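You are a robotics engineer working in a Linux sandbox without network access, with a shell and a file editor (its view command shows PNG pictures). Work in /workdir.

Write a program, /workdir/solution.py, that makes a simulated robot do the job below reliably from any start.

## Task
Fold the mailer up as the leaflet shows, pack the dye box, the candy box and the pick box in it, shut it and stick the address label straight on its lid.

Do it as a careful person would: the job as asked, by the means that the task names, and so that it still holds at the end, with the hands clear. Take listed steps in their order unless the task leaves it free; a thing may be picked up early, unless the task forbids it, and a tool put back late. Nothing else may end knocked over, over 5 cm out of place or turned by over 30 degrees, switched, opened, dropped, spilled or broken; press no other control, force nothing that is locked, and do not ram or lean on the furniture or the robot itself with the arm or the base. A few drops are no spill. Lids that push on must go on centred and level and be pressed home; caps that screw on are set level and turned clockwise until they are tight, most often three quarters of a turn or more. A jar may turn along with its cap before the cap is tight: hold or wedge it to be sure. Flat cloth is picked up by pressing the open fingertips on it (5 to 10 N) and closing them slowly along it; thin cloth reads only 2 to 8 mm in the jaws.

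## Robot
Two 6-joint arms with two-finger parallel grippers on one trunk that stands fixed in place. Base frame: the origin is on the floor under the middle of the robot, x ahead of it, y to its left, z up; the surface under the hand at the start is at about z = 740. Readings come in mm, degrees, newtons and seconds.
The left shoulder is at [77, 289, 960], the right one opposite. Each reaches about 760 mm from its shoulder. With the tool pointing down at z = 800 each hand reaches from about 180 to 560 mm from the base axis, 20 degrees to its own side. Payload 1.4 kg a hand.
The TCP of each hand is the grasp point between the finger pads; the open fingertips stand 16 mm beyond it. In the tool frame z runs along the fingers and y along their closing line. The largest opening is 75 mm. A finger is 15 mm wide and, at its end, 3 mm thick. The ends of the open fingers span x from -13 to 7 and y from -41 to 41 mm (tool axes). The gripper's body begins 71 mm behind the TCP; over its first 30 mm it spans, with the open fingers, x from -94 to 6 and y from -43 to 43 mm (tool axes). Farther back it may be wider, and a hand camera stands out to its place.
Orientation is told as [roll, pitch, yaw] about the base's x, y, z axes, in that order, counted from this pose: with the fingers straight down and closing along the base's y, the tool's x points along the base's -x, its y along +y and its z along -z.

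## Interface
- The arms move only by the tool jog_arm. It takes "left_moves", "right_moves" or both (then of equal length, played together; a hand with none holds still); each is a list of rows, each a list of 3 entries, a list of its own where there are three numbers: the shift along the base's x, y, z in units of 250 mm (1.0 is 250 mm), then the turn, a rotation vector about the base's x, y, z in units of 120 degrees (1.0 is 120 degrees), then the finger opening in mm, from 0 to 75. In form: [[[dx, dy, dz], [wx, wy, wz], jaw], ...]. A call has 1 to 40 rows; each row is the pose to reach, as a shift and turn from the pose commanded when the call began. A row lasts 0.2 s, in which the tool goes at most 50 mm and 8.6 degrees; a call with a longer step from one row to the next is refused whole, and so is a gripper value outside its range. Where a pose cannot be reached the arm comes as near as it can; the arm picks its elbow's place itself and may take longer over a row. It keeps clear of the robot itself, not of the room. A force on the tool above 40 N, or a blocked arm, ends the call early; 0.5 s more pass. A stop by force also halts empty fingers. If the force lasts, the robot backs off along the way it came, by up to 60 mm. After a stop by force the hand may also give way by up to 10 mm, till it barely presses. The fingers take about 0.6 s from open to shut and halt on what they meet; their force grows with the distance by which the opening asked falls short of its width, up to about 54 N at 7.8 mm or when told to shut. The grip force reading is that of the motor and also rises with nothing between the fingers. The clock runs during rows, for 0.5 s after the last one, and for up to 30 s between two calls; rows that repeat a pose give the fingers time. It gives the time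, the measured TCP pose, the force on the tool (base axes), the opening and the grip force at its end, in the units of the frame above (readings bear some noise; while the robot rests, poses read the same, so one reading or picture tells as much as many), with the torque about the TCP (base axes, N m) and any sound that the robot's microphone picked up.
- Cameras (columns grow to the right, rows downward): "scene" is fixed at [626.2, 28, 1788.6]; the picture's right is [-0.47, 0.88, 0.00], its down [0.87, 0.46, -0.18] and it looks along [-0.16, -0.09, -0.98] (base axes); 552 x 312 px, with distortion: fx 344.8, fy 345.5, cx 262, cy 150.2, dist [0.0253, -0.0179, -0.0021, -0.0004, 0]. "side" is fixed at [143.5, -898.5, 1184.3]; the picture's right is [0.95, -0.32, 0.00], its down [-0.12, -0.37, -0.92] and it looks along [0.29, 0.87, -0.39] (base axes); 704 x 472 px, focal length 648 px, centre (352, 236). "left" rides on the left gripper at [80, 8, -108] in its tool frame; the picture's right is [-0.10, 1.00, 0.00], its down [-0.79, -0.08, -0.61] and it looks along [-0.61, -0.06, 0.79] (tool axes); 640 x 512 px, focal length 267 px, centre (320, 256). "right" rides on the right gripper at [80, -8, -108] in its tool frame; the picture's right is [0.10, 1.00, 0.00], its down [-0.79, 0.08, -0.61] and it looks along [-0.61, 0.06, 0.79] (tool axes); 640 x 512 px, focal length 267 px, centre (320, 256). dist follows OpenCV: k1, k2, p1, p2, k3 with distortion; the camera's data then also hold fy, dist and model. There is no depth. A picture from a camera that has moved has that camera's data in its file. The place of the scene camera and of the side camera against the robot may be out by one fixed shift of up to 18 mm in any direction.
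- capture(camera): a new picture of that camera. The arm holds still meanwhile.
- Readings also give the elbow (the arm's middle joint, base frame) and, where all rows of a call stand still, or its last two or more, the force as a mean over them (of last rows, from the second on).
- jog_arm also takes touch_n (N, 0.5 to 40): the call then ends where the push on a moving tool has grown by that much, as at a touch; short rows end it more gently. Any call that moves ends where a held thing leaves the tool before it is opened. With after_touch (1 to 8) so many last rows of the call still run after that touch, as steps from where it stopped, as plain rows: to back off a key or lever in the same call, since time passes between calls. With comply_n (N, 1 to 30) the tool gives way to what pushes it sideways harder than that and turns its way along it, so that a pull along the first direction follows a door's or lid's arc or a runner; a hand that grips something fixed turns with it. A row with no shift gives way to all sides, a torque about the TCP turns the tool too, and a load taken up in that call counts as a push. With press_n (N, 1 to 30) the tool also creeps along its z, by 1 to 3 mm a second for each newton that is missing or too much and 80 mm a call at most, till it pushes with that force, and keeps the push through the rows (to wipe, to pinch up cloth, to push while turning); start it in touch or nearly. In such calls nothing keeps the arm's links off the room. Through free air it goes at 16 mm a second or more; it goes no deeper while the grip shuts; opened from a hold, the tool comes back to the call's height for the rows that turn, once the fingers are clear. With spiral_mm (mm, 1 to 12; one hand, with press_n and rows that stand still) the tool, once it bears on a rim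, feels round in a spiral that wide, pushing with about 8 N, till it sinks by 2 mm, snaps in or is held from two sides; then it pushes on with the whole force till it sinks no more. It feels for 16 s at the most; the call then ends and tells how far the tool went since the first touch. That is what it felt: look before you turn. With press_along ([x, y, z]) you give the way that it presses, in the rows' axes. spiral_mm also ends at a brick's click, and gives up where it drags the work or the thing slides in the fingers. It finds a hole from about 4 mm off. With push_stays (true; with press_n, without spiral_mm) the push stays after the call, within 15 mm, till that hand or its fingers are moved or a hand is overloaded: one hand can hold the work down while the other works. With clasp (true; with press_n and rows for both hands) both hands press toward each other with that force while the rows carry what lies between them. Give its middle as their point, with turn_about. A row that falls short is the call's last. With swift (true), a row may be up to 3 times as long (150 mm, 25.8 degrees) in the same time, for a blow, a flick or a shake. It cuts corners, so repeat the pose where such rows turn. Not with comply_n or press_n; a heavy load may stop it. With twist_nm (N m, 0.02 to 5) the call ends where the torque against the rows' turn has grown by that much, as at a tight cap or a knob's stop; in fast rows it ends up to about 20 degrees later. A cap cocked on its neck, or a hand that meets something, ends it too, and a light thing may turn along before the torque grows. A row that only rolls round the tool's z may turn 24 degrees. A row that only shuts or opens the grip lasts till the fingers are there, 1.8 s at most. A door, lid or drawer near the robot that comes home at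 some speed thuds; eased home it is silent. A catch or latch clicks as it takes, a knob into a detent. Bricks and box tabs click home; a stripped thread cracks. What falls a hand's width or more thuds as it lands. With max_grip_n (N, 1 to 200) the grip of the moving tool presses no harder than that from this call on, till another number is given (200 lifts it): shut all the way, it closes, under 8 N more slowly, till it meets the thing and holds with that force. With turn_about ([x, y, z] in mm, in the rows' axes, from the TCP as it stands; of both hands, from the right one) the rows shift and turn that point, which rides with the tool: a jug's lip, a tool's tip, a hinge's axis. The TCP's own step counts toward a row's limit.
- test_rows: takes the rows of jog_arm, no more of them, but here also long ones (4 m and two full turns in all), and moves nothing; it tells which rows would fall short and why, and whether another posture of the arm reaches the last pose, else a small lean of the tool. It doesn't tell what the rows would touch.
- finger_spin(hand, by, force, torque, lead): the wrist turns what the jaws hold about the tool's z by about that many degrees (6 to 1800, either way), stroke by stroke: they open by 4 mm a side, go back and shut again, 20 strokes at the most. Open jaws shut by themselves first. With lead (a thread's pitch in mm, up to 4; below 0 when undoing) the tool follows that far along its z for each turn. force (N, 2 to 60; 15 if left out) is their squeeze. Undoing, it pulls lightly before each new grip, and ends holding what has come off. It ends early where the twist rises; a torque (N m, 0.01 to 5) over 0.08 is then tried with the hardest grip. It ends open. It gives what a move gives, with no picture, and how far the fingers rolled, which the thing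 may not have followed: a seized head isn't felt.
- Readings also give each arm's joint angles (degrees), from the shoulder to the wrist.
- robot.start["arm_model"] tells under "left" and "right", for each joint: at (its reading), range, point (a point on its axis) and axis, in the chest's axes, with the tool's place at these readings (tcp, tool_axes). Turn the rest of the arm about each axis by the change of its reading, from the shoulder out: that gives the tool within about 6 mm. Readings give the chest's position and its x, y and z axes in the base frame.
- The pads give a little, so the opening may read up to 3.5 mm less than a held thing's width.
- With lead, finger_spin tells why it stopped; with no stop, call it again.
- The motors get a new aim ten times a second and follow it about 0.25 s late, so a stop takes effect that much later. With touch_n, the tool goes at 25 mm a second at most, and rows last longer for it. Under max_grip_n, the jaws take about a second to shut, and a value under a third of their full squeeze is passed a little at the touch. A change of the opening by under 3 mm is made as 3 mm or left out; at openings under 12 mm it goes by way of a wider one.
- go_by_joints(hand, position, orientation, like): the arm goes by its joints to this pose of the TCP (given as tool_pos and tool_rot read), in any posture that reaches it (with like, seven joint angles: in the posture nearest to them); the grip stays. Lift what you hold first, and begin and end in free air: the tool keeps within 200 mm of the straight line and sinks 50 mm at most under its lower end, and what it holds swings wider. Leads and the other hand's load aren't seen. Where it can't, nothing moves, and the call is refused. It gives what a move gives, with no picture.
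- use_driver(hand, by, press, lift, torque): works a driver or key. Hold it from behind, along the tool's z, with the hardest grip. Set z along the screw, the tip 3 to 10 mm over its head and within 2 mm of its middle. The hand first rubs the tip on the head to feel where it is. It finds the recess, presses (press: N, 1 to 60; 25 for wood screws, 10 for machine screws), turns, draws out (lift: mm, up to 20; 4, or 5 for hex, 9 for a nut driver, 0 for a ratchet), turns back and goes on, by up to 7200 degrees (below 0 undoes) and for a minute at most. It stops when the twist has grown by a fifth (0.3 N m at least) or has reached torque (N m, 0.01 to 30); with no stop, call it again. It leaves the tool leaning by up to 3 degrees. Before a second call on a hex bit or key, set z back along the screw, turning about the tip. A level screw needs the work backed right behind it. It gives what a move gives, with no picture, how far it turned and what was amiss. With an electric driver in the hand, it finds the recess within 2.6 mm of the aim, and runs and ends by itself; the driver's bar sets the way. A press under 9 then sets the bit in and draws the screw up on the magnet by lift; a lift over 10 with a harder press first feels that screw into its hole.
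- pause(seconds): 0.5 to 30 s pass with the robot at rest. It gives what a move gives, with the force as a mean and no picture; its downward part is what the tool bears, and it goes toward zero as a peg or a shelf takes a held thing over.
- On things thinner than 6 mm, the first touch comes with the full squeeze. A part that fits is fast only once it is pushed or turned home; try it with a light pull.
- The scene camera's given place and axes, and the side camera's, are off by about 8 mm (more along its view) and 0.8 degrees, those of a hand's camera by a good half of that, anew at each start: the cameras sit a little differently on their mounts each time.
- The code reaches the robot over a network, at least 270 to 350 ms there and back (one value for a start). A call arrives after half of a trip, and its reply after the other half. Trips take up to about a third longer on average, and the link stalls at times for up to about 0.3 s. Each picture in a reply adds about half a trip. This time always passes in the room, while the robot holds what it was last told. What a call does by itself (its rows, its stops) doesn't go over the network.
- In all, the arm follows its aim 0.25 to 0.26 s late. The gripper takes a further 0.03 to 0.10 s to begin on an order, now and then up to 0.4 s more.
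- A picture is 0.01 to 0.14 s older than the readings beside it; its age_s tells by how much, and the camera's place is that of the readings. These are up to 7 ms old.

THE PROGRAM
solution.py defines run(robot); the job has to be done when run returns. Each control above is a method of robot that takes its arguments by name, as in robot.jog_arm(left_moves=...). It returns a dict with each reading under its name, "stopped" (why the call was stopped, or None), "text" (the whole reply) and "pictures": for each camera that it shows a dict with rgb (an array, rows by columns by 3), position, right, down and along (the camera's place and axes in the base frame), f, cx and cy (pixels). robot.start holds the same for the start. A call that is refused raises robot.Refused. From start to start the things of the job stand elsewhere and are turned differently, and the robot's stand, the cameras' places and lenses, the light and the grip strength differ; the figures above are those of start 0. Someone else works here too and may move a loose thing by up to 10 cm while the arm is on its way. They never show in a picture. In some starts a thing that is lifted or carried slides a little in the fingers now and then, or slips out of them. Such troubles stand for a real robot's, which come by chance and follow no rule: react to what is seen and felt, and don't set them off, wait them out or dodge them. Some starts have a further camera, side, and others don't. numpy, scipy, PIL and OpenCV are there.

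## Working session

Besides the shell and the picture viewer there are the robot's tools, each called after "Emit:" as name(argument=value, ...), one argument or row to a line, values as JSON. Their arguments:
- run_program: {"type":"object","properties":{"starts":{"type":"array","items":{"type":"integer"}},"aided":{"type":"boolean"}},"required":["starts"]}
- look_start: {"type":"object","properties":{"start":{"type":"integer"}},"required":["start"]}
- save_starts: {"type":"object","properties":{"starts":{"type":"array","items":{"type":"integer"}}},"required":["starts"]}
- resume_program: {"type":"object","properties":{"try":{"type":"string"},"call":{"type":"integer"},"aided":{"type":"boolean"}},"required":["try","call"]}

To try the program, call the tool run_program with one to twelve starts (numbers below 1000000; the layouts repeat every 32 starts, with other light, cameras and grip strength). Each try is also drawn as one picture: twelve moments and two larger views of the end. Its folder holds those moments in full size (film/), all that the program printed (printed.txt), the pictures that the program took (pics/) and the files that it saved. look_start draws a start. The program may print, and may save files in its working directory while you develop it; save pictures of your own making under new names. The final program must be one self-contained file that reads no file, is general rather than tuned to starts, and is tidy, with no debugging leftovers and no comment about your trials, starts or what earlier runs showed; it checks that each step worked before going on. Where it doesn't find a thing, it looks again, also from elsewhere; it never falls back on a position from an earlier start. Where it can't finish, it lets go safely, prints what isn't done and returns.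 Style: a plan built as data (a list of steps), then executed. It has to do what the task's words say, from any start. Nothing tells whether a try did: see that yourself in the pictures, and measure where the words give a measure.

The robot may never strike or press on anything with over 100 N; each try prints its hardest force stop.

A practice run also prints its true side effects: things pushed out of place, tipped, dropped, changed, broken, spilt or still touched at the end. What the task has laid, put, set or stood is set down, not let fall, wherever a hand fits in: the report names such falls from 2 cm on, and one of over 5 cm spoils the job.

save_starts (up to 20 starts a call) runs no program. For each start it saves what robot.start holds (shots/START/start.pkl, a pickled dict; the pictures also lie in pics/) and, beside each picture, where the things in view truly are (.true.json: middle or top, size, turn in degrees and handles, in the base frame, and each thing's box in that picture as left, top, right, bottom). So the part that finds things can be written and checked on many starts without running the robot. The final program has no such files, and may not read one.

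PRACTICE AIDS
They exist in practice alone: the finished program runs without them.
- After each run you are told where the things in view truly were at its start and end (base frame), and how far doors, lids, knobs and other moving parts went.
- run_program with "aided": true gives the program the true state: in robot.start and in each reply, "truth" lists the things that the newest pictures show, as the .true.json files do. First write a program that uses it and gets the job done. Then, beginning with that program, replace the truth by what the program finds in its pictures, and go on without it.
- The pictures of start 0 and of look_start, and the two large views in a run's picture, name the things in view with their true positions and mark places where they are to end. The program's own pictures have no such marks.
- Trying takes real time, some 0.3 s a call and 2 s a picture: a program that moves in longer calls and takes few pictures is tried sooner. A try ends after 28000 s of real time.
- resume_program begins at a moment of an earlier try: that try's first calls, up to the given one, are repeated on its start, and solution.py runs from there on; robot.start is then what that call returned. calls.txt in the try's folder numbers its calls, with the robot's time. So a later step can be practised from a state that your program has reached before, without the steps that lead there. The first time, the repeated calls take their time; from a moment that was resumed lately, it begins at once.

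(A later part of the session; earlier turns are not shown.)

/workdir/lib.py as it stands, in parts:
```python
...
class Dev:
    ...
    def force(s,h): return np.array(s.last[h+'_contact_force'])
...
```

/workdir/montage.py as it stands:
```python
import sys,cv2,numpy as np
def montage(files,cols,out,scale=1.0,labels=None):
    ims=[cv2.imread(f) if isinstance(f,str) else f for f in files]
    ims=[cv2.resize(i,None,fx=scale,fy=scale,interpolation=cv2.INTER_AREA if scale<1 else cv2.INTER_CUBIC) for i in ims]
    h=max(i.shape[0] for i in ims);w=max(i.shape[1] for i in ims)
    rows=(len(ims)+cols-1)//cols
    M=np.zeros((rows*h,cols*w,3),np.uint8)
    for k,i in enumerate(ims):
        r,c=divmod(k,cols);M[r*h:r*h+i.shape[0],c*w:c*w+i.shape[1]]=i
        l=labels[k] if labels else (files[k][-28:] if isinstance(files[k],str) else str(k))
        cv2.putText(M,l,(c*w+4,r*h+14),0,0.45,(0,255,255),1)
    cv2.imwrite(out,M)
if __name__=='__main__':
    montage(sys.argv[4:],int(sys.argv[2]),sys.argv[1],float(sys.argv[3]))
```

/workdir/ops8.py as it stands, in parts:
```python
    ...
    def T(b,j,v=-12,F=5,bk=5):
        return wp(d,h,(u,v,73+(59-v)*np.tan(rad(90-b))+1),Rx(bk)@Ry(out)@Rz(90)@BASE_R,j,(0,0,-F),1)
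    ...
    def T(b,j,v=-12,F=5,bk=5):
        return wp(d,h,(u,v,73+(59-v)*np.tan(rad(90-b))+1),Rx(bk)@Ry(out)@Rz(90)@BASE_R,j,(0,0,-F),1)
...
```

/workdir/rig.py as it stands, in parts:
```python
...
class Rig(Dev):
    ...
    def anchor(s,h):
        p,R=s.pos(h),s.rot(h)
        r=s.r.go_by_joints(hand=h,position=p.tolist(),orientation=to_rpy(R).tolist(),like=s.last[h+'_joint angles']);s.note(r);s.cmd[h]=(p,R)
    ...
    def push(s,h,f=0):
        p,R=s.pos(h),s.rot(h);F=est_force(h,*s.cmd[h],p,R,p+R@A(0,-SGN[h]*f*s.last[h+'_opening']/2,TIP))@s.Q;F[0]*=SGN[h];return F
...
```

```bash
cd /workdir; cat ops8.py; cat ms.py; ls runs/098_start28 runs/098_start28/pics
```

```text
from ops7 import *
def ear_sweep(d,h,top=158,r=40,bk=20):
    e0=now(d,h+' back ear')
    def W(e,r=r,F=0):
        n=cs(e+90);t=A(100,1.4)+r*cs(e)-3*n
        return wp(d,h,(t[0],92,t[1]+2),Rx(bk)@Ry(np.interp(e,[60,150],[25,8]))@BASE_R,0,(F*n[0],0,F*n[1]))
    go=lambda W,**k:d.go(**{h:W},**k)
    p=W(35,62);go([(p[0]+A(0,0,70),*p[1:]),p]);go([W(e,F=max(0,(e-70)/13)) for e in np.linspace(50,top,9)],v=50,hold=8);brief(d,'ear',h)
    go([W(e) for e in(130,100,75)]+[W(65,70),W(70,120)],v=90)
def shift(d,h,dx,dy=0):
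    d.go(**{h:(d.cmd[h][0]+A(dx,dy,0),)},v=40,hold=2,press_n=10,press_along=DOWN,push_stays=True);see(d)
def wall_press(d,h,v=-15,N=28,u=98,bk=8):
    W=lambda z,N=0:wp(d,h,(u,v,z),Rx(bk)@Rz(90)@BASE_R,0,(0,0,-N))
    d.go(**{h:[W(130),W(84)]},hold=1);d.go(**{h:W(74,3)},v=30,hold=1);brief(d,'on',h)
    for n in(10,18,26,34):
        r=d.go(**{h:W(73,n)},v=20,hold=3);brief(d,'N%d %s %s'%(n,r.get('heard'),d.force(h).round()),h)
        if r.get('heard'): break
    d.go(**{h:W(120)});see(d)
def wall_hold(d,h,v=-15,bk=25):
    W=lambda z,j,N=0:wp(d,h,(100,v,z),Rx(bk)@BASE_R,j,(0,0,-N))
    d.go(**{h:[W(120,34),W(85,34)]},hold=1);d.go(**{h:W(48,34)},v=80,hold=1);d.go(**{h:W(48,0)},hold=4,max_grip_n=200);d.go(**{h:W(48,0,8)},hold=1);brief(d,'hold',h)
def side_roll(d,h,v=-20,bk=27):
    def W(ph,de,r,L,j,F=0,bk=bk):
        H=A(103.3,1.4)+70*cs(ph);n=cs(ph+de-90);t=H+6.8*cs(ph+max(de/4,min(90,de-42)))+r*cs(ph+de)+1.4*n
        return wp(d,h,(t[0],v,t[1]),Rx(bk)@Ry(L)@BASE_R,j,(-F*n[0],0,-F*n[1]),-1)
    T=lambda u,z,L,j,f=-1,F=(0,0,0),bk=bk:wp(d,h,(u,v,z),Rx(bk)@Ry(L)@BASE_R,j,F,f)
    def go(W,tag=None,**k):
        r=push_on(d,h,W if isinstance(W,list) else [W],**k)
        if tag: brief(d,tag,h)
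        return r
    go([T(265,80,30,0,bk=10),T(268,25,42,0,bk=10)]);go(T(265,5,42,0,bk=10),v=60,hold=2)
    go([T(232,5,42,0,bk=10),W(12,20,45,42,0,bk=10),W(30,30,40,42,0,3,bk=14)],v=50,hold=1)
    go([W(60,36,30,42,30,5,bk=22),W(86,42,24,42,60,6)],'b',v=50,hold=1);d.look()
    go([W(90,65,27,38,56,8),W(90,95,32,30,48,8),W(90,120,38,16,45,7),W(90,145,46,4,37,6)],'f',v=30,hold=1)
    go([T(82,24,-3,25,F=(3,0,0)),T(95,28,-3,10),T(96,30,0,3)],'i',v=20,hold=2)
    go(T(100,30,0,30,0),hold=3);go(T(100,110,0,30,0));d.anchor(h);see(d)
def lid_v(d,z):
    b=90-now(d,'back wall');l=b-now(d,'lid');return 59+70.2*cs(b)[1]+(z-71.6)*np.tan(rad(l))
def wing(d,h,top=158,r=40,z=138,L=68):
    vl=lid_v(d,z)
    def W(a,r=r,c=None):
        t=A(92.5,vl)+r*A(cs(a)[0],-cs(a)[1])+np.interp(a,[0,90,150],[3.4,2,1.4])*A(cs(a)[1],cs(a)[0])
        c=np.interp(a,[100,135],[12,0]) if c is None else c;j=max(0,vl+1.4+c-t[1])
        F=np.interp(a,[0,90,160],[0,5,3])
        return wp(d,h,(t[0],t[1],z),Ry(L)@Rz(90)@BASE_R,j,(-F,0,0),-1)
    go=lambda W,**k:d.go(**{h:W},**k)
    p=W(-12,90);go([(p[0]+A(0,0,60),*p[1:]),p]);go(W(-22),v=80,hold=1)
    go([W(a) for a in np.linspace(-10,90,8)],v=40,hold=1);brief(d,'w90',h)
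    go([W(a) for a in np.linspace(100,top,7)],v=30,hold=8);brief(d,'wtop',h)
    go([W(a) for a in np.linspace(top,70,7)]+[W(60,70)],v=50,hold=1);d.up(h,60);see(d)
def wall_free(d,h,by=85):
    d.go(**{h:(None,None,30)},hold=3);d.anchor(h);d.go(**{h:(d.cmd[h][0]-by*d.cmd[h][1][:,2],)},v=100);d.up(h,30)
def front_hold(d,h,u=65,out=25):
    W=lambda z,j,N=0:wp(d,h,(u+(z-45)*.45,-59.5,z),Ry(out)@Rz(90)@BASE_R,j,(0,0,-N))
    d.go(**{h:[W(120,30),W(85,30)]},hold=1);d.go(**{h:W(45,30)},v=80,hold=1);d.go(**{h:W(45,0)},hold=4,max_grip_n=200);d.go(**{h:W(45,0,8)},hold=1);brief(d,'hold',h)
def flap_pinch(d,h,out=45,u=45,r=36,top=78,back=20):
    l0=now(d,'lid')+now(d,'back wall')-90;f0=now(d,'tuck flap')+l0
    def W(a,l=l0,j=0,o=0):
        R=Rx(a)@Ry(out)@Rz(90)@BASE_R;return wp(d,h,A(u,59,71.6)+Rx(l)@A(0,0,114.4)+Rx(a)@A(0,0,r)-o*R[:,2],R,j)
    go=lambda W,**k:d.go(**{h:W},**k)
    p=W(f0,j=44,o=70);go([(d.cmd[h][0]*A(1,1,0)+A(0,0,p[0][2]),),p]);go(W(f0,j=44),v=80,hold=1);go(W(f0),hold=4,max_grip_n=200);brief(d,'pinch',h)
    go([W(f0+(top-f0)*t,l0-back*t) for t in np.linspace(0,1,8)],hold=8);brief(d,'flap',h)
    go([W(top-(top-52)*t,(l0-back)*(1-t)) for t in np.linspace(0,1,4)]);go(W(52,0,30),hold=3);go(W(52,0,30,70));see(d)
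def flap_die(d,h,top=150,r=44,u=25,out=25):
    l0=now(d,'lid')+now(d,'back wall')-90
    def W(a,r=r,dz=0):
        t=Rx(a)@A(0,1.4,r);c=np.interp(a,[60,110],[8,0]);j=1.4+c-t[1]
        return wp(d,h,A(u,59,71.6)+Rx(l0)@(A(0,0,114.4+dz+lowest(Ry(out)@Rz(90)@BASE_R))+t),Rx(l0)@Ry(out)@Rz(90)@BASE_R,j,(0,0,-np.interp(a,[50,100,150],[0,9,7])),-1)
    go=lambda W,**k:d.go(**{h:W},**k)
    go([W(60,dz=70),W(60,dz=25)]);go([W(a) for a in np.linspace(60,100,5)],v=30,hold=1);brief(d,'d100',h)
    go([W(a) for a in np.linspace(110,top,5)],v=30,hold=6);brief(d,'dtop',h)
    go([W(a) for a in np.linspace(top,70,7)]+[W(70,dz=40)],v=60);see(d)
def tuck(d,h,u=10,out=12):
    def W(b,f,a,r,dz=0,F=0):
        e=A(-cs(b)[1],cs(b)[0]);K=A(59,71.6)+114.4*e;P1=K-a*e+1.4*cs(b);P2=K+r*A(-cs(b+f)[1],cs(b+f)[0])+1.4*cs(b+f);y=P1-P2
        return wp(d,h,(u,P2[0],P2[1]+dz),Rx(np.degrees(np.arctan2(y[1],y[0])))@Ry(out+13*max(0,1-b/40))@Rz(90)@BASE_R,np.hypot(*y),(0,0,-F),-1)
    def T(b,j,v=-12,F=5,bk=5):
        return wp(d,h,(u,v,73+(59-v)*np.tan(rad(90-b))+1),Rx(bk)@Ry(out)@Rz(90)@BASE_R,j,(0,0,-F),1)
    go=lambda W,**k:d.go(**{h:W},**k)
    p=W(0,90,0,42);p=(p[0]+A(8,0,0),p[1],58)
    go([(p[0]+A(0,0,60),*p[1:]),(p[0]+A(0,0,15),*p[1:])]);go([W(0,100,8,42,F=3),W(0,113,17,42,F=5)],v=30,hold=1);brief(d,'t0',h)
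    go([W(b,113,17+b*.4,42-b*.08,F=5) for b in np.linspace(0,30,4)],v=40,hold=1);brief(d,'t30',h)
    go([W(b,113,17+b*.4,42-b*.08,F=5) for b in np.linspace(30,55,4)],v=40,hold=1);brief(d,'t55',h)
    go([W(b,112,17+b*.4,42-b*.1,F=5) for b in np.linspace(55,67,3)],v=30,hold=1);brief(d,'t67',h)
    go([T(68,72,-5,bk=15)],v=30,hold=1);brief(d,'open',h)
    go([T(80,72,-10),T(90,72,-12,14,0)],v=30,hold=3);brief(d,'shut',h)
    d.up(h,60);see(d)
def tuck(d,h,u=10,out=12):
    def W(b,f,a,r,dz=0,F=0,c=0):
        e=A(-cs(b)[1],cs(b)[0]);K=A(59,71.6)+114.4*e;P1=K-a*e+(1.4+c)*cs(b);P2=K+r*A(-cs(b+f)[1],cs(b+f)[0])+1.4*cs(b+f);y=P1-P2
        return wp(d,h,(u,P2[0],P2[1]+dz),Rx(np.degrees(np.arctan2(y[1],y[0])))@Ry(out+13*max(0,1-b/40))@Rz(90)@BASE_R,np.hypot(*y),(0,0,-F),-1)
    def T(b,j,v=-12,F=5,bk=5):
        return wp(d,h,(u,v,73+(59-v)*np.tan(rad(90-b))+1),Rx(bk)@Ry(out)@Rz(90)@BASE_R,j,(0,0,-F),1)
    go=lambda W,**k:d.go(**{h:W},**k)
    go([W(0,90,0,44,60,c=10),W(0,90,0,44,15,c=10)]);go([W(0,100,10,44,F=3,c=8),W(0,108,17,44,F=5,c=4),W(0,113,20,44,F=5)],v=30,hold=2);brief(d,'t0',h)
    go([W(b,113,20+b*.35,44-b*.1,F=5) for b in np.linspace(0,30,4)],v=40,hold=1);brief(d,'t30',h)
    go([W(b,113,20+b*.35,44-b*.1,F=5) for b in np.linspace(30,55,4)],v=40,hold=1);brief(d,'t55',h)
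    go([W(b,112,20+b*.35,44-b*.12,F=5) for b in np.linspace(55,67,3)],v=30,hold=1);brief(d,'t67',h)
    go([T(68,72,-5,bk=15)],v=30,hold=1);brief(d,'open',h)
    go([T(80,72,-10),T(90,72,-12,14,0)],v=30,hold=3);brief(d,'shut',h)
    d.up(h,60);see(d)
def lab(d,tag):
    d.cap('side');d.cap('scene');t=d.T['address label'];print(tag,{k:v for k,v in t.items() if k not in('name','box')},'j',d.last['right_opening'],d.force('right'),'address label' in d.fresh)
def label_take(d,h='right',lean=62,deep=14):
    t=d.T['address label'];d.c,d.Q=A(*t['centre']),Rz(t['yaw']);R=Rx(lean)@Rz(90)@BASE_R
    W=lambda v,z,j:wp(d,h,(0,v,75+z),R,j)
    go=lambda W,**k:d.go(**{h:W},**k);v=-47.5+deep
    go([W(v-50,70,30),W(v-40,5,30)],hold=1);go(W(v-3,0,30),v=50,hold=2);lab(d,'around')
    go(W(v,0,0),v=30,hold=4,max_grip_n=200);lab(d,'pinched')
    go([W(v-10,10,0),W(v-40,30,0)],v=30,hold=1);lab(d,'pulling')
    go([W(v-70,60,0),W(v-70,110,0)],v=50,hold=1);lab(d,'free')
def label_take(d,h='right',lean=60,deep=12,th=80):
    t=d.T['address label'];d.c,d.Q=A(*t['centre']),Rz(t['yaw'])
    W=lambda v,z,j,l=lean:wp(d,h,(0,v,75+z),Rx(l)@Rz(90)@BASE_R,j)
    go=lambda W,**k:d.go(**{h:W},**k);v=-47.5+deep;L=-17.5-v
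    go([W(v-50,70,30),W(v-40,5,30)],hold=1);go(W(v-3,2,30),v=50,hold=2)
    go(W(v,3,0),v=30,hold=4,max_grip_n=200);lab(d,'pinched')
    P=lambda s,a,l:W(-17.5+s-(L+s)*cs(a)[0],(L+s)*cs(a)[1],0,l)
    go([P(0,40,52),P(3,65,45),P(10,th,45)],v=20,hold=1);lab(d,'peel')
    go([P(35,th,45)],v=20,hold=1);lab(d,'peel')
    go([P(60,th,45)],v=20,hold=1);lab(d,'peel')
    go([P(85,th,45)],v=20,hold=1);lab(d,'peel')
    go([W(20,130,0,60)],v=50,hold=5);lab(d,'free')
import sys,glob,cv2
from montage import montage
# ms.py run cols x0,y0,x1,y1 scale idx...   (indices into the side pictures of a run)
run=sorted(glob.glob('runs/%s_*'%sys.argv[1]))[0];F=sorted(glob.glob(run+'/pics/*_side.png'),key=lambda f:int(f.split('/')[-1].split('_')[0]))
x0,y0,x1,y1=map(int,sys.argv[3].split(','));idx=[int(i) for i in sys.argv[5:]] or range(len(F))
montage([cv2.imread(F[i])[y0:y1,x0:x1] for i in idx],int(sys.argv[2]),'v/m.png',float(sys.argv[4]),[str(i) for i in idx])
runs/098_start28:
calls.txt
film
film.png
pics
printed.txt
solution.py

runs/098_start28/pics:
611_scene.json
611_scene.png
612_scene.json
612_scene.png
615_side.json
615_side.png
617_side.json
617_side.png
619_side.json
619_side.png
621_side.json
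621_side.png
623_side.json
623_side.png
625_side.json
625_side.png
627_side.json
627_side.png
629_side.json
629_side.png
631_side.json
631_side.png
633_side.json
633_side.png
636_side.json
636_side.png
638_side.json
638_side.png
```

```bash
cd /workdir; cat runs/098_start28/printed.txt; cat runs/097_start28/printed.txt | cut -c1-260; python -c "
import json
for t in json.load(open('shots/28/pics/000_scene.true.json')) if True else []: 
    if isinstance(t,dict) and ('label' in t['name'] or 'feeder' in t['name']): print(t)
"; ls runs/09[4-8]_start28/pics | head -60
```

```text
before [  0.3 -70.6   0.3] P [-0.8  3.2  2.8] F [ 0.1 -1.1  3.8] [557.0, -285.0, 815.0] 0 [814.0, 816.0] 24.1
around [  0.6 -30.4   2.8] P [ 0.2  3.6 -1.6] F [ 1.3 -1.6  2.7] [557.0, -285.0, 815.0] 0 [814.0, 816.0] 24.1
pinched [  0.6 -31.3  -0.5] P [-0.   4.7  0.4] F [ 0.3 -3.4  3.3] [557.0, -285.0, 818.0] 0 [814.0, 821.0] 0.3
-29 4 75 [ -0.2 -30.7   2.4] P [ 0.9  1.7 -1.4] F [-0.8  1.6 -3.8] [557.0, -285.0, 819.0] 0 [814.0, 824.0] 0.3
-27 8 65 [ -0.3 -28.4   5.3] P [ 0.6 -1.  -0.2] F [ 2.1 -1.6 -2.5] [557.0, -285.0, 822.0] 0 [814.0, 829.0] 0.3
-23 13 50 [ -0.9 -25.    9.1] P [ 0.6 -3.   2.2] F [-1.5  1.1 -3.5] [557.0, -287.0, 825.0] 0 [814.0, 837.0] 0.3
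-17 16 30 [ -0.9 -21.2  12.3] P [ 0.7 -0.1  2.1] F [ 2.9 -1.7 -1.8] [557.0, -289.0, 829.0] 0 [814.0, 844.0] 0.3
-9 18 10 [  0.3 -16.2  15.7] P [-0.6  2.2  0.4] F [ 2.9 -4.3 -2.8] [557.0, -292.0, 831.0] 0 [814.0, 847.0] 0.3
0 20 0 [  1.1 -12.8  18.7] P [-0.7  4.7 -0.1] F [ 2.9 -6.9 -0.7] [557.0, -293.0, 831.0] 0 [814.0, 847.0] 0.3
15 22 0 [  2.7 -11.   19.8] P [-4. 13. -3.] F [-4.9  0.1  1.4] [557.0, -285.0, 831.0] 0 [814.0, 847.0] 0.0
30 26 0 [-5.2 -1.3 21.3] P [-1.6 15.1 -2.1] F [  1.  -12.9  -1.8] [566.0, -283.0, 831.0] 0 [814.0, 847.0] 0.0
45 30 0 [-1.7  3.7 22.6] P [-3.3 19.4 -2.1] F [-5.5 -2.7 -0.1] [570.0, -286.0, 831.0] 0 [814.0, 847.0] 0.0
pinched {'centre': [557.0, -285.0, 822.0], 'size': [95.0, 95.0, 0.0], 'yaw': -121.0, 'tilt': 0, 'foot_top_z': [814.0, 831.0]} j 0.0 [-9.5  3.2  6.8] True
peel {'centre': [557.0, -285.0, 827.0], 'size': [95.0, 95.0, 0.0], 'yaw': -121.0, 'tilt': 0, 'foot_top_z': [814.0, 840.0]} j 0.0 [-12.5   7.1   5.8] True
peel {'centre': [561.0, -287.0, 833.0], 'size': [95.0, 95.0, 0.0], 'yaw': -121.0, 'tilt': 3, 'foot_top_z': [818.0, 848.0]} j 0.0 [-13.1   3.4  -3.6] True
peel {'centre': [586.0, -302.0, 852.0], 'size': [95.0, 95.0, 0.0], 'yaw': -121.0, 'tilt': 21, 'foot_top_z': [827.0, 876.0]} j 0.0 [-8.8 -0.9 -7.4] True
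peel {'centre': [601.0, -312.0, 859.0], 'size': [95.0, 95.0, 0.0], 'yaw': -120.0, 'tilt': 33, 'foot_top_z': [829.0, 890.0]} j 0.0 [ -7.1  -3.4 -16.4] True
free {'centre': [576.0, -292.0, 860.0], 'size': [95.0, 95.0, 0.0], 'yaw': -118.0, 'tilt': 39, 'foot_top_z': [828.0, 891.0]} j 0.3 [ 10.1   0.6 -18.6] True
runs/094_start28/pics:
610_scene.json
610_scene.png
611_side.json
611_side.png
612_scene.json
612_scene.png
615_right.json
615_right.png
617_right.json
617_right.png
619_right.json
619_right.png
620_side.json
620_side.png

runs/095_start28/pics:
611_scene.json
611_scene.png
612_side.json
612_side.png
613_scene.json
613_scene.png

runs/096_start28/pics:
611_scene.json
611_scene.png
612_scene.json
612_scene.png
616_side.json
616_side.png
617_scene.json
617_scene.png
619_side.json
619_side.png
620_scene.json
620_scene.png
622_side.json
622_side.png
623_scene.json
623_scene.png
625_side.json
625_side.png
626_scene.json
626_scene.png

runs/097_start28/pics:
611_scene.json
611_scene.png
612_scene.json
612_scene.png
617_side.json
617_side.png
618_scene.json
618_scene.png
620_side.json
620_side.png
621_scene.json
621_scene.png
623_side.json
```

```bash
cd /workdir; python - <<'E'
import json,glob,cv2,numpy as np
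from montage import montage
for s in (28,3):
  for f in sorted(glob.glob('shots/%d/pics/*.true.json'%s)):
    j=json.load(open(f))
    L=j if isinstance(j,list) else j.get('things',j)
    for t in (L if isinstance(L,list) else L.values()):
        if isinstance(t,dict) and ('label' in t.get('name','') or 'feeder' in t.get('name','')): print(f.split('/')[-1],t)
ims=[cv2.imread('runs/094_start28/pics/%s_right.png'%k) for k in (615,617,619)]
montage(ims,3,'v/m.png',0.8,['a','b','c'])
E
```

```text
000_left.true.json {'name': 'address label', 'centre': [557.0, -285.0, 815.0], 'size': [95.0, 95.0, 0.0], 'yaw': -121.0, 'tilt': 0, 'foot_top_z': [814.0, 816.0], 'box': [52, 311, 124, 360]}
000_right.true.json {'name': 'address label', 'centre': [557.0, -285.0, 815.0], 'size': [95.0, 95.0, 0.0], 'yaw': -121.0, 'tilt': 0, 'foot_top_z': [814.0, 816.0], 'box': [242, 284, 286, 336]}
000_scene.true.json {'name': 'address label', 'centre': [557.0, -285.0, 815.0], 'size': [95.0, 95.0, 0.0], 'yaw': -121.0, 'tilt': 0, 'foot_top_z': [814.0, 816.0], 'box': [278, 82, 312, 117]}
000_side.true.json {'name': 'address label', 'centre': [557.0, -285.0, 815.0], 'size': [95.0, 95.0, 0.0], 'yaw': -121.0, 'tilt': 0, 'foot_top_z': [814.0, 816.0], 'box': [516, 240, 605, 285]}
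000_left.true.json {'name': 'address label', 'centre': [547.0, -272.0, 815.0], 'size': [95.0, 95.0, 0.0], 'yaw': -117.0, 'tilt': 0, 'foot_top_z': [814.0, 816.0], 'box': [44, 315, 118, 367]}
000_right.true.json {'name': 'address label', 'centre': [547.0, -272.0, 815.0], 'size': [95.0, 95.0, 0.0], 'yaw': -117.0, 'tilt': 0, 'foot_top_z': [814.0, 816.0], 'box': [240, 308, 252, 329]}
000_scene.true.json {'name': 'address label', 'centre': [547.0, -272.0, 815.0], 'size': [95.0, 95.0, 0.0], 'yaw': -117.0, 'tilt': 0, 'foot_top_z': [814.0, 816.0], 'box': [157, 177, 207, 226]}
000_side.true.json {'name': 'address label', 'centre': [547.0, -272.0, 815.0], 'size': [95.0, 95.0, 0.0], 'yaw': -117.0, 'tilt': 0, 'foot_top_z': [814.0, 816.0], 'box': [474, 280, 566, 330]}
```

View /workdir/v/m.png

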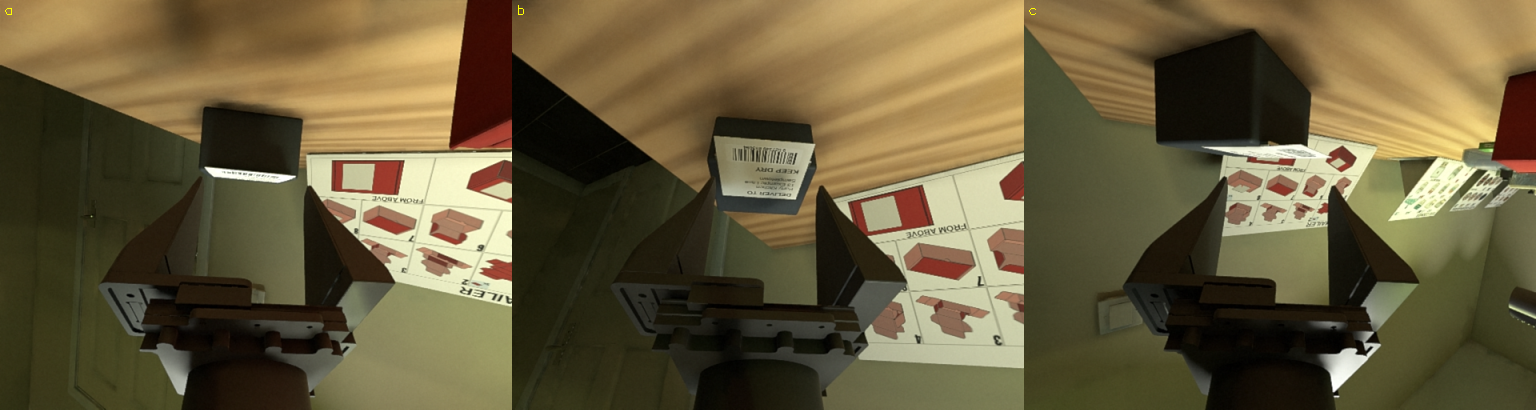

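```bash
cd /workdir; cat > solution.py <<'E'
import sys; sys.path.insert(0,'/workdir')
from ops8 import *
def run(robot):
    d=Rig(robot);d.cap('scene');h='right';d.anchor(h);d.anchor('left')
    t=d.T['address label'];d.c,d.Q=A(*t['centre']),Rz(t['yaw']);lean=80
    W=lambda v,z,j,l=lean,u=0:wp(d,h,(u,v,75+z),Rx(l)@Rz(90)@BASE_R,j)
    go=lambda W,**k:d.go(**{h:W},**k);v=-47.5+15
    R=rv([0,0,-60])@rpy([0,-45,0]);d.go(left=(A(500,-90,900),R,0))
    def rep(tag):
        d.cap('left');d.cap('right');t=d.T['address label'];print(tag,d.tip(h)-A(0,0,75),'P',d.push(h),'F',d.force(h)@d.Q,t['centre'],t['tilt'],t['foot_top_z'],d.last['right_opening'])
    go([W(v-50,120,24,40),W(v-50,70,24),W(v-40,2,24)],hold=1);go(W(v,0,24),v=50,hold=3);rep('around')
    go(W(v,0,0),v=30,hold=6,max_grip_n=200);rep('pinched')
    for v,z,l in((v,6,75),(v+6,14,60),(v+14,22,50),(v+22,30,50),(v+26,36,50)):
        go(W(v,z,0,l),v=10,w=15,hold=10);rep('%d %d %d'%(v,z,l))
E
```

```text
(no output)
```

Emit:
run_program(
  starts=[28],
  aided=true,
)

```text
start 28: the program ran to its end; ended at 31 s after 26 calls; force stops 0; side effects: pk label is still touched; picture: runs/099_start28/film.png
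truly, at the start (base frame, mm): mailer middle [398.0, -48.0, 741.0], turned -91.0 degrees; dye box middle [297.0, 176.0, 748.0], turned -103.0 degrees; mailer inside top [402.0, -48.0, 743.0], turned -91.0 degrees; candy box middle [419.0, 259.0, 748.0], turned -114.0 degrees; pick box middle [312.0, -389.0, 748.0], turned 175.0 degrees; address label middle [557.0, -285.0, 815.0], turned -121.0 degrees; mailer left front ear middle [308.0, 79.0, 741.0], turned to -0.0 degrees (shut 90.0, open 0.0); mailer right front ear middle [303.0, -173.0, 741.0], turned to -0.0 degrees (shut 90.0, open 0.0); mailer right outer wall middle [396.0, -187.0, 741.0], turned to -0.0 degrees (shut 90.0, open 0.0); mailer right wall top middle [395.0, -225.0, 741.0], turned to 0.0 degrees (shut 90.0, open 0.0); mailer left wall top middle [401.0, 128.0, 741.0], turned to 0.0 degrees (shut 90.0, open 0.0); mailer left outer wall middle [400.0, 90.0, 741.0], turned to -0.0 degrees (shut 90.0, open 0.0); mailer right inner wall middle [395.0, -263.0, 741.0], turned to 0.0 degrees (shut 90.0, open 0.0); mailer left inner wall middle [402.0, 166.0, 741.0], turned to 0.0 degrees (shut 90.0, open 0.0); mailer right back ear middle [489.0, -176.0, 741.0], turned to 0.0 degrees (shut 90.0, open 0.0); mailer front wall middle [304.0, -47.0, 741.0], turned to 0.0 degrees (shut 90.0, open 0.0)
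truly, at the end (base frame, mm): mailer middle [398.0, -48.0, 741.0], turned -91.0 degrees; dye box middle [297.0, 176.0, 748.0], turned -103.0 degrees; mailer inside top [402.0, -48.0, 743.0], turned -91.0 degrees; candy box middle [419.0, 259.0, 748.0], turned -114.0 degrees; pick box middle [312.0, -389.0, 748.0], turned 175.0 degrees; address label middle [557.0, -286.0, 823.0], turned -121.0 degrees; label feeder middle [587.0, -303.0, 777.0], turned -121.0 degrees; mailer right back ear middle [489.0, -176.0, 741.0], turned to 0.0 degrees (shut 90.0, open 0.0); mailer right lid wing middle [583.0, -170.0, 741.0], turned to 0.0 degrees (shut 90.0, open 0.0); mailer back wall middle [492.0, -50.0, 741.0], turned to -0.0 degrees (shut 90.0, open 0.0); mailer right inner wall middle [395.0, -263.0, 741.0], turned to 0.0 degrees (shut 90.0, open 0.0); mailer right wall top middle [395.0, -225.0, 741.0], turned to 0.0 degrees (shut 90.0, open 0.0); mailer right outer wall middle [396.0, -187.0, 741.0], turned to -0.0 degrees (shut 90.0, open 0.0); mailer lid middle [585.0, -51.0, 741.0], turned to -0.0 degrees (shut 90.0, open 0.0); mailer left back ear middle [493.0, 76.0, 741.0], turned to 0.0 degrees (shut 90.0, open 0.0); mailer left lid wing middle [587.0, 67.0, 741.0], turned to 0.0 degrees (shut 90.0, open 0.0)
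truly, parts that move: mailer left front ear turns from 90 (shut) to 0 (open) degrees: -0 at the start, -0 to -0 on the way, -0 at the end; mailer right front ear turns from 90 (shut) to 0 (open) degrees: -0 at the start, -0 to -0 on the way, -0 at the end; mailer right outer wall turns from 90 (shut) to 0 (open) degrees: -0 at the start, -0 to -0 on the way, -0 at the end; mailer right wall top turns from 90 (shut) to 0 (open) degrees: 0 at the start, 0 to 0 on the way, 0 at the end; mailer left wall top turns from 90 (shut) to 0 (open) degrees: 0 at the start, 0 to 0 on the way, 0 at the end; mailer left outer wall turns from 90 (shut) to 0 (open) degrees: -0 at the start, -0 to -0 on the way, -0 at the end; mailer right inner wall turns from 90 (shut) to 0 (open) degrees: 0 at the start, 0 to 0 on the way, 0 at the end; mailer left inner wall turns from 90 (shut) to 0 (open) degrees: 0 at the start, 0 to 0 on the way, 0 at the end
around [  0.9 -32.7   2.7] P [ 0.2  1.2 -1.5] F [ 0.7 -1.3  1.9] [557.0, -285.0, 815.0] 0 [814.0, 816.0] 23.8
pinched [  0.5 -33.4  -0. ] P [-0.   2.4  0.3] F [ 2.8 -3.2  1.9] [557.0, -285.0, 818.0] 0 [814.0, 821.0] 0.3
-32 6 75 [ -0.7 -32.8   3. ] P [ 0.2 -0.8  0.4] F [ 1.4  0.8 -4. ] [557.0, -285.0, 819.0] 0 [814.0, 824.0] 0.3
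   ! None ['right hand out of reach, approached as far as the arm can: row 6 (row 6: the arm would meet the other arm; short by 3.0 mm and 3.0 degrees)']
-26 14 60 [ -0.8 -30.2   6.4] P [ 2.2 -4.1 -2.9] F [ 2.7  0.4 -4. ] [557.0, -285.0, 822.0] 0 [814.0, 829.0] 0.3
   ! None ['right hand out of reach, approached as far as the arm can: row 4 (row 4: the arm would meet the other arm; short by 3.0 mm and 2.0 degrees)']
-18 22 50 [ -0.3 -28.8   7.6] P [ 1.8 -4.  -2. ] F [-0.3 -1.5 -4. ] [557.0, -286.0, 823.0] 0 [814.0, 831.0] 0.3
   ! None ['right hand out of reach, approached as far as the arm can: row 2 (row 2: the arm would meet the other arm; short by 4.0 mm and 1.0 degrees)']
-10 30 50 [ -0.3 -28.9   7.5] P [ 2.7 -6.1 -3.5] F [ 0.4 -1.5 -3.8] [557.0, -286.0, 823.0] 0 [814.0, 831.0] 0.3
   ! None ['right hand out of reach, approached as far as the arm can: row 2 (row 2: the arm would meet the other arm; short by 3.0 mm and 1.0 degrees)']
-6 36 50 [ -0.4 -28.9   7.5] P [ 3.4 -7.9 -4.8] F [ 0.8 -1.7 -4. ] [557.0, -286.0, 823.0] 0 [814.0, 831.0] 0.3
```

```bash
cd /workdir; python - <<'E'
import glob,cv2
from montage import montage
L=sorted(glob.glob('runs/099_start28/pics/*_left.png'));R=sorted(glob.glob('runs/099_start28/pics/*_right.png'))
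print(L,R)
montage([cv2.imread(f) for f in (L[-6],L[-1],R[-6],R[-1])],2,'v/m.png',1,list('abcd'))
E
```

```text
['runs/099_start28/pics/000_left.png', 'runs/099_start28/pics/009_left.png', 'runs/099_start28/pics/012_left.png', 'runs/099_start28/pics/016_left.png', 'runs/099_start28/pics/019_left.png', 'runs/099_start28/pics/023_left.png', 'runs/099_start28/pics/026_left.png', 'runs/099_start28/pics/029_left.png'] ['runs/099_start28/pics/000_right.png', 'runs/099_start28/pics/010_right.png', 'runs/099_start28/pics/013_right.png', 'runs/099_start28/pics/017_right.png', 'runs/099_start28/pics/020_right.png', 'runs/099_start28/pics/024_right.png', 'runs/099_start28/pics/027_right.png', 'runs/099_start28/pics/030_right.png']
```

View /workdir/v/m.png

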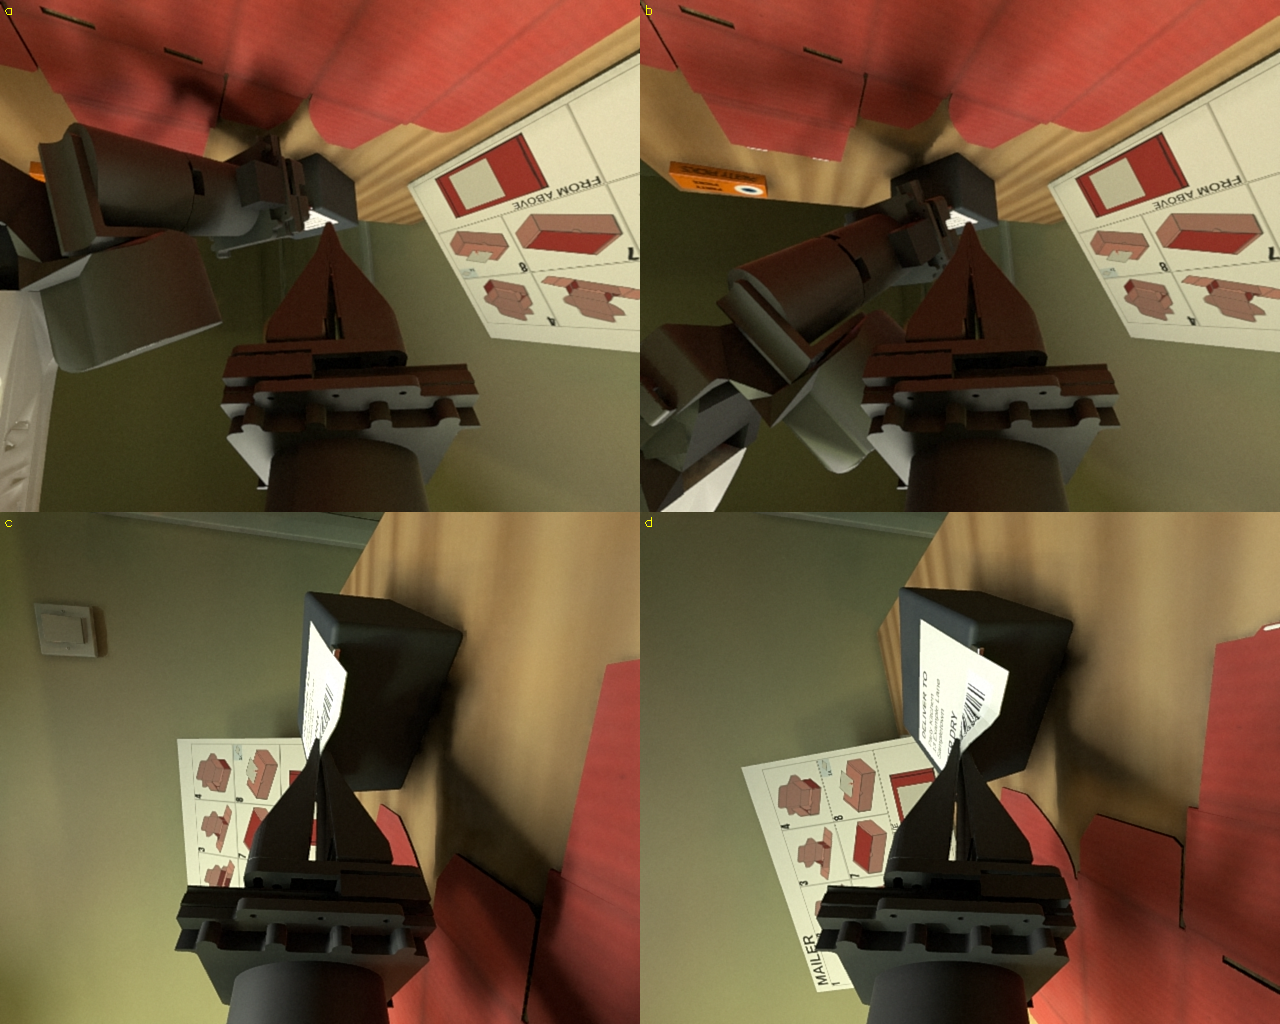

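```bash
cd /workdir; cat > solution.py <<'E'
import sys; sys.path.insert(0,'/workdir')
from ops8 import *
def run(robot):
    d=Rig(robot);d.cap('scene');h='right';d.anchor(h);d.anchor('left')
    t=d.T['address label'];d.c,d.Q=A(*t['centre']),Rz(t['yaw']);lean=80
    D=Rz(35)
    W=lambda s,z,j,l=lean:wp(d,h,A(36,-33,75+z)+D@A(0,s,0),D@Rx(l)@Rz(90)@BASE_R,j)
    go=lambda W,**k:d.go(**{h:W},**k)
    def rep(tag):
        d.cap('right');t=d.T['address label'];print(tag,d.tip(h)-A(0,0,75),'P',d.push(h),'F',d.force(h)@d.Q,t['centre'],t['tilt'],t['foot_top_z'],d.last['right_opening'],d.T.get('label feeder',{}).get('centre'))
    go([W(-50,120,24,40),W(-50,70,24),W(-40,2,24)],hold=1);go(W(0,0,24),v=50,hold=3);rep('around')
    go(W(0,0,0),v=30,hold=6,max_grip_n=200);rep('pinched')
    for v,z,l in((0,6,75),(6,14,60),(14,22,50),(22,30,50),(30,38,50),(38,46,50),(46,54,50)):
        go(W(v,z,0,l),v=10,w=15,hold=10);rep('%d %d %d'%(v,z,l))
E
```

```text
(no output)
```

Emit:
run_program(
  starts=[28],
  aided=true,
)

```text
start 28: the program ran to its end; ended at 44 s after 22 calls; force stops 0; side effects: pk label is still touched; picture: runs/100_start28/film.png
truly, at the start (base frame, mm): mailer middle [398.0, -48.0, 741.0], turned -91.0 degrees; dye box middle [297.0, 176.0, 748.0], turned -103.0 degrees; mailer inside top [402.0, -48.0, 743.0], turned -91.0 degrees; candy box middle [419.0, 259.0, 748.0], turned -114.0 degrees; pick box middle [312.0, -389.0, 748.0], turned 175.0 degrees; address label middle [557.0, -285.0, 815.0], turned -121.0 degrees; mailer left front ear middle [308.0, 79.0, 741.0], turned to -0.0 degrees (shut 90.0, open 0.0); mailer right front ear middle [303.0, -173.0, 741.0], turned to -0.0 degrees (shut 90.0, open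 0.0); mailer right outer wall middle [396.0, -187.0, 741.0], turned to -0.0 degrees (shut 90.0, open 0.0); mailer right wall top middle [395.0, -225.0, 741.0], turned to 0.0 degrees (shut 90.0, open 0.0); mailer left wall top middle [401.0, 128.0, 741.0], turned to 0.0 degrees (shut 90.0, open 0.0); mailer left outer wall middle [400.0, 90.0, 741.0], turned to -0.0 degrees (shut 90.0, open 0.0); mailer right inner wall middle [395.0, -263.0, 741.0], turned to 0.0 degrees (shut 90.0, open 0.0); mailer left inner wall middle [402.0, 166.0, 741.0], turned to 0.0 degrees (shut 90.0, open 0.0); mailer right back ear middle [489.0, -176.0, 741.0], turned to 0.0 degrees (shut 90.0, open 0.0); mailer front wall middle [304.0, -47.0, 741.0], turned to 0.0 degrees (shut 90.0, open 0.0)
truly, at the end (base frame, mm): mailer middle [398.0, -48.0, 741.0], turned -91.0 degrees; dye box middle [297.0, 176.0, 748.0], turned -103.0 degrees; mailer inside top [402.0, -48.0, 743.0], turned -91.0 degrees; candy box middle [419.0, 259.0, 748.0], turned -114.0 degrees; pick box middle [312.0, -389.0, 748.0], turned 175.0 degrees; address label middle [597.0, -284.0, 847.0], turned -116.0 degrees; label feeder middle [587.0, -303.0, 777.0], turned -121.0 degrees; mailer right back ear middle [489.0, -176.0, 741.0], turned to 0.0 degrees (shut 90.0, open 0.0); mailer right lid wing middle [583.0, -170.0, 741.0], turned to 0.0 degrees (shut 90.0, open 0.0); mailer right inner wall middle [395.0, -263.0, 741.0], turned to 0.0 degrees (shut 90.0, open 0.0); mailer right wall top middle [395.0, -225.0, 741.0], turned to 0.0 degrees (shut 90.0, open 0.0); mailer left front ear middle [308.0, 79.0, 741.0], turned to -0.0 degrees (shut 90.0, open 0.0); mailer right outer wall middle [396.0, -187.0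, 741.0], turned to -0.0 degrees (shut 90.0, open 0.0); mailer left wall top middle [401.0, 128.0, 741.0], turned to 0.0 degrees (shut 90.0, open 0.0); mailer left outer wall middle [400.0, 90.0, 741.0], turned to -0.0 degrees (shut 90.0, open 0.0); mailer left inner wall middle [402.0, 166.0, 741.0], turned to 0.0 degrees (shut 90.0, open 0.0)
truly, parts that move: mailer left front ear turns from 90 (shut) to 0 (open) degrees: -0 at the start, -0 to -0 on the way, -0 at the end; mailer right front ear turns from 90 (shut) to 0 (open) degrees: -0 at the start, -0 to -0 on the way, -0 at the end; mailer right outer wall turns from 90 (shut) to 0 (open) degrees: -0 at the start, -0 to -0 on the way, -0 at the end; mailer right wall top turns from 90 (shut) to 0 (open) degrees: 0 at the start, 0 to 0 on the way, 0 at the end; mailer left wall top turns from 90 (shut) to 0 (open) degrees: 0 at the start, 0 to 0 on the way, 0 at the end; mailer left outer wall turns from 90 (shut) to 0 (open) degrees: -0 at the start, -0 to -0 on the way, -0 at the end; mailer right inner wall turns from 90 (shut) to 0 (open) degrees: 0 at the start, 0 to 0 on the way, 0 at the end; mailer left inner wall turns from 90 (shut) to 0 (open) degrees: 0 at the start, 0 to 0 on the way, 0 at the end
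around [ 37.1 -34.3  -1.7] P [-2.   4.4 -0.8] F [-0.  -1.3  3.5] [557.0, -285.0, 815.0] 0 [814.0, 816.0] 23.8 [587.0, -303.0, 777.0]
pinched [ 35.2 -32.8   5.2] P [-3.4  7.6 -5.2] F [ 1.8 -1.8  2.1] [559.0, -284.0, 822.0] 0 [815.0, 828.0] 0.0 [587.0, -303.0, 777.0]
0 6 75 [ 36.8 -33.3   7.5] P [-2.5  6.4 -4. ] F [-0.  -0.9 -4.8] [557.0, -285.0, 822.0] 1 [815.0, 830.0] 0.0 [587.0, -303.0, 777.0]
6 14 60 [ 33.4 -28.   14.7] P [-1.6  3.7 -3.4] F [ 0.4 -0.5 -2.2] [561.0, -285.0, 827.0] 3 [815.0, 840.0] 0.0 [587.0, -303.0, 777.0]
14 22 50 [ 28.6 -20.6  21.1] P [ 2.1 -7.6  3.9] F [-0.3  1.1 -2.8] [569.0, -283.0, 832.0] 7 [815.0, 849.0] 0.0 [587.0, -303.0, 777.0]
22 30 50 [ 24.6 -13.6  29.6] P [ 1.9 -6.8  3.5] F [-0.6 -0.2 -2.2] [577.0, -284.0, 836.0] 14 [815.0, 857.0] 0.0 [587.0, -303.0, 777.0]
30 38 50 [20.  -8.2 37. ] P [ 1.1 -4.5  1.3] F [-1.5  0.2 -4. ] [583.0, -284.0, 840.0] 20 [815.0, 864.0] 0.0 [587.0, -303.0, 777.0]
38 46 50 [15.5 -0.8 44.8] P [ 2.3 -7.9  4. ] F [-1.3  0.4 -2.3] [590.0, -284.0, 843.0] 26 [814.0, 872.0] 0.0 [587.0, -303.0, 777.0]
46 54 50 [10.5  5.6 53.7] P [ 1.1 -4.5  1.7] F [-0.5  0.1 -2.5] [597.0, -284.0, 847.0] 32 [814.0, 881.0] 0.0 [587.0, -303.0, 777.0]
```

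```bash
cd /workdir; python - <<'E'
import glob,cv2
from montage import montage
R=sorted(glob.glob('runs/100_start28/pics/*_right.png'))
montage([cv2.imread(f)[40:330,180:480] for f in R[2:]],4,'v/m.png',1.2,list('abcdefgh'))
E
```

```text
(no output)
```

View /workdir/v/m.png

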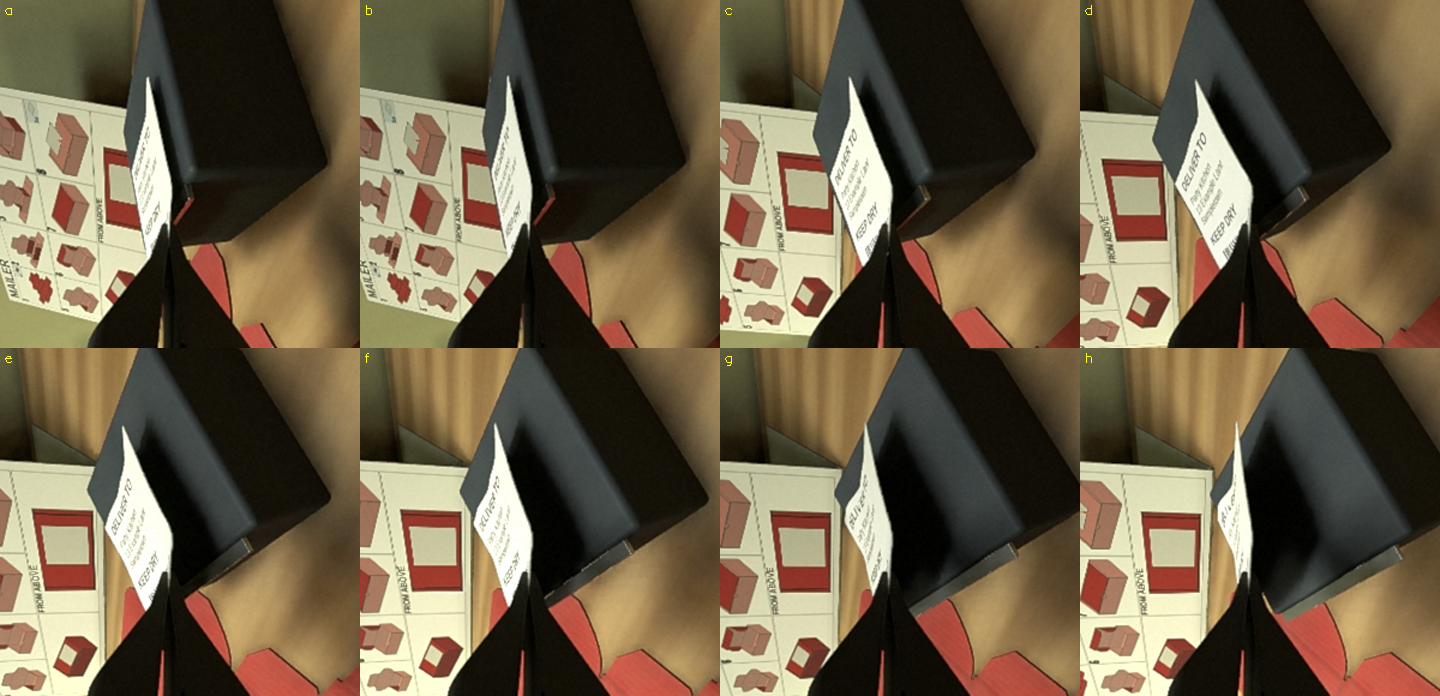

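```bash
cd /workdir; cat > solution.py <<'E'
import sys; sys.path.insert(0,'/workdir')
from ops8 import *
def run(robot):
    d=Rig(robot);d.cap('scene');h='right';d.anchor(h);d.anchor('left')
    t=d.T['address label'];d.c,d.Q=A(*t['centre']),Rz(t['yaw']);lean=75
    go=lambda W,**k:d.go(**{h:W},**k)
    def rep(tag):
        d.cap('right');t=d.T['address label'];print(tag,d.tip(h)-A(0,0,75),'P',d.push(h),t['centre'],t['tilt'],t['foot_top_z'],d.last['right_opening'],d.last['stopped']);return t
    first=True
    for u,v in((0,-24),(-19,-33),(19,-33),(9.5,-38),(9.5,-26),(38,-33)):
        W=lambda s,z,j,l=lean:wp(d,h,A(u,v+s,75+z),Rx(l)@Rz(90)@BASE_R,j)
        if first: go([W(-50,120,24,40),W(-50,70,24)]);first=False
        go(W(-35,2,24),hold=1);go(W(0,0,24),v=50,hold=3)
        go(W(0,0,0),v=30,hold=6,max_grip_n=200);rep('pinched %s %s'%(u,v))
        go(W(0,14,0),v=10,hold=6);t=rep('  lifted')
        if t['tilt']>1 or t['foot_top_z'][0]>815: break
        go(W(0,0,0),v=20,hold=2);go(W(0,0,24),hold=4);rep('  open');go(W(-35,0,24),v=30,hold=2);rep('  out')
E
```

```text
(no output)
```

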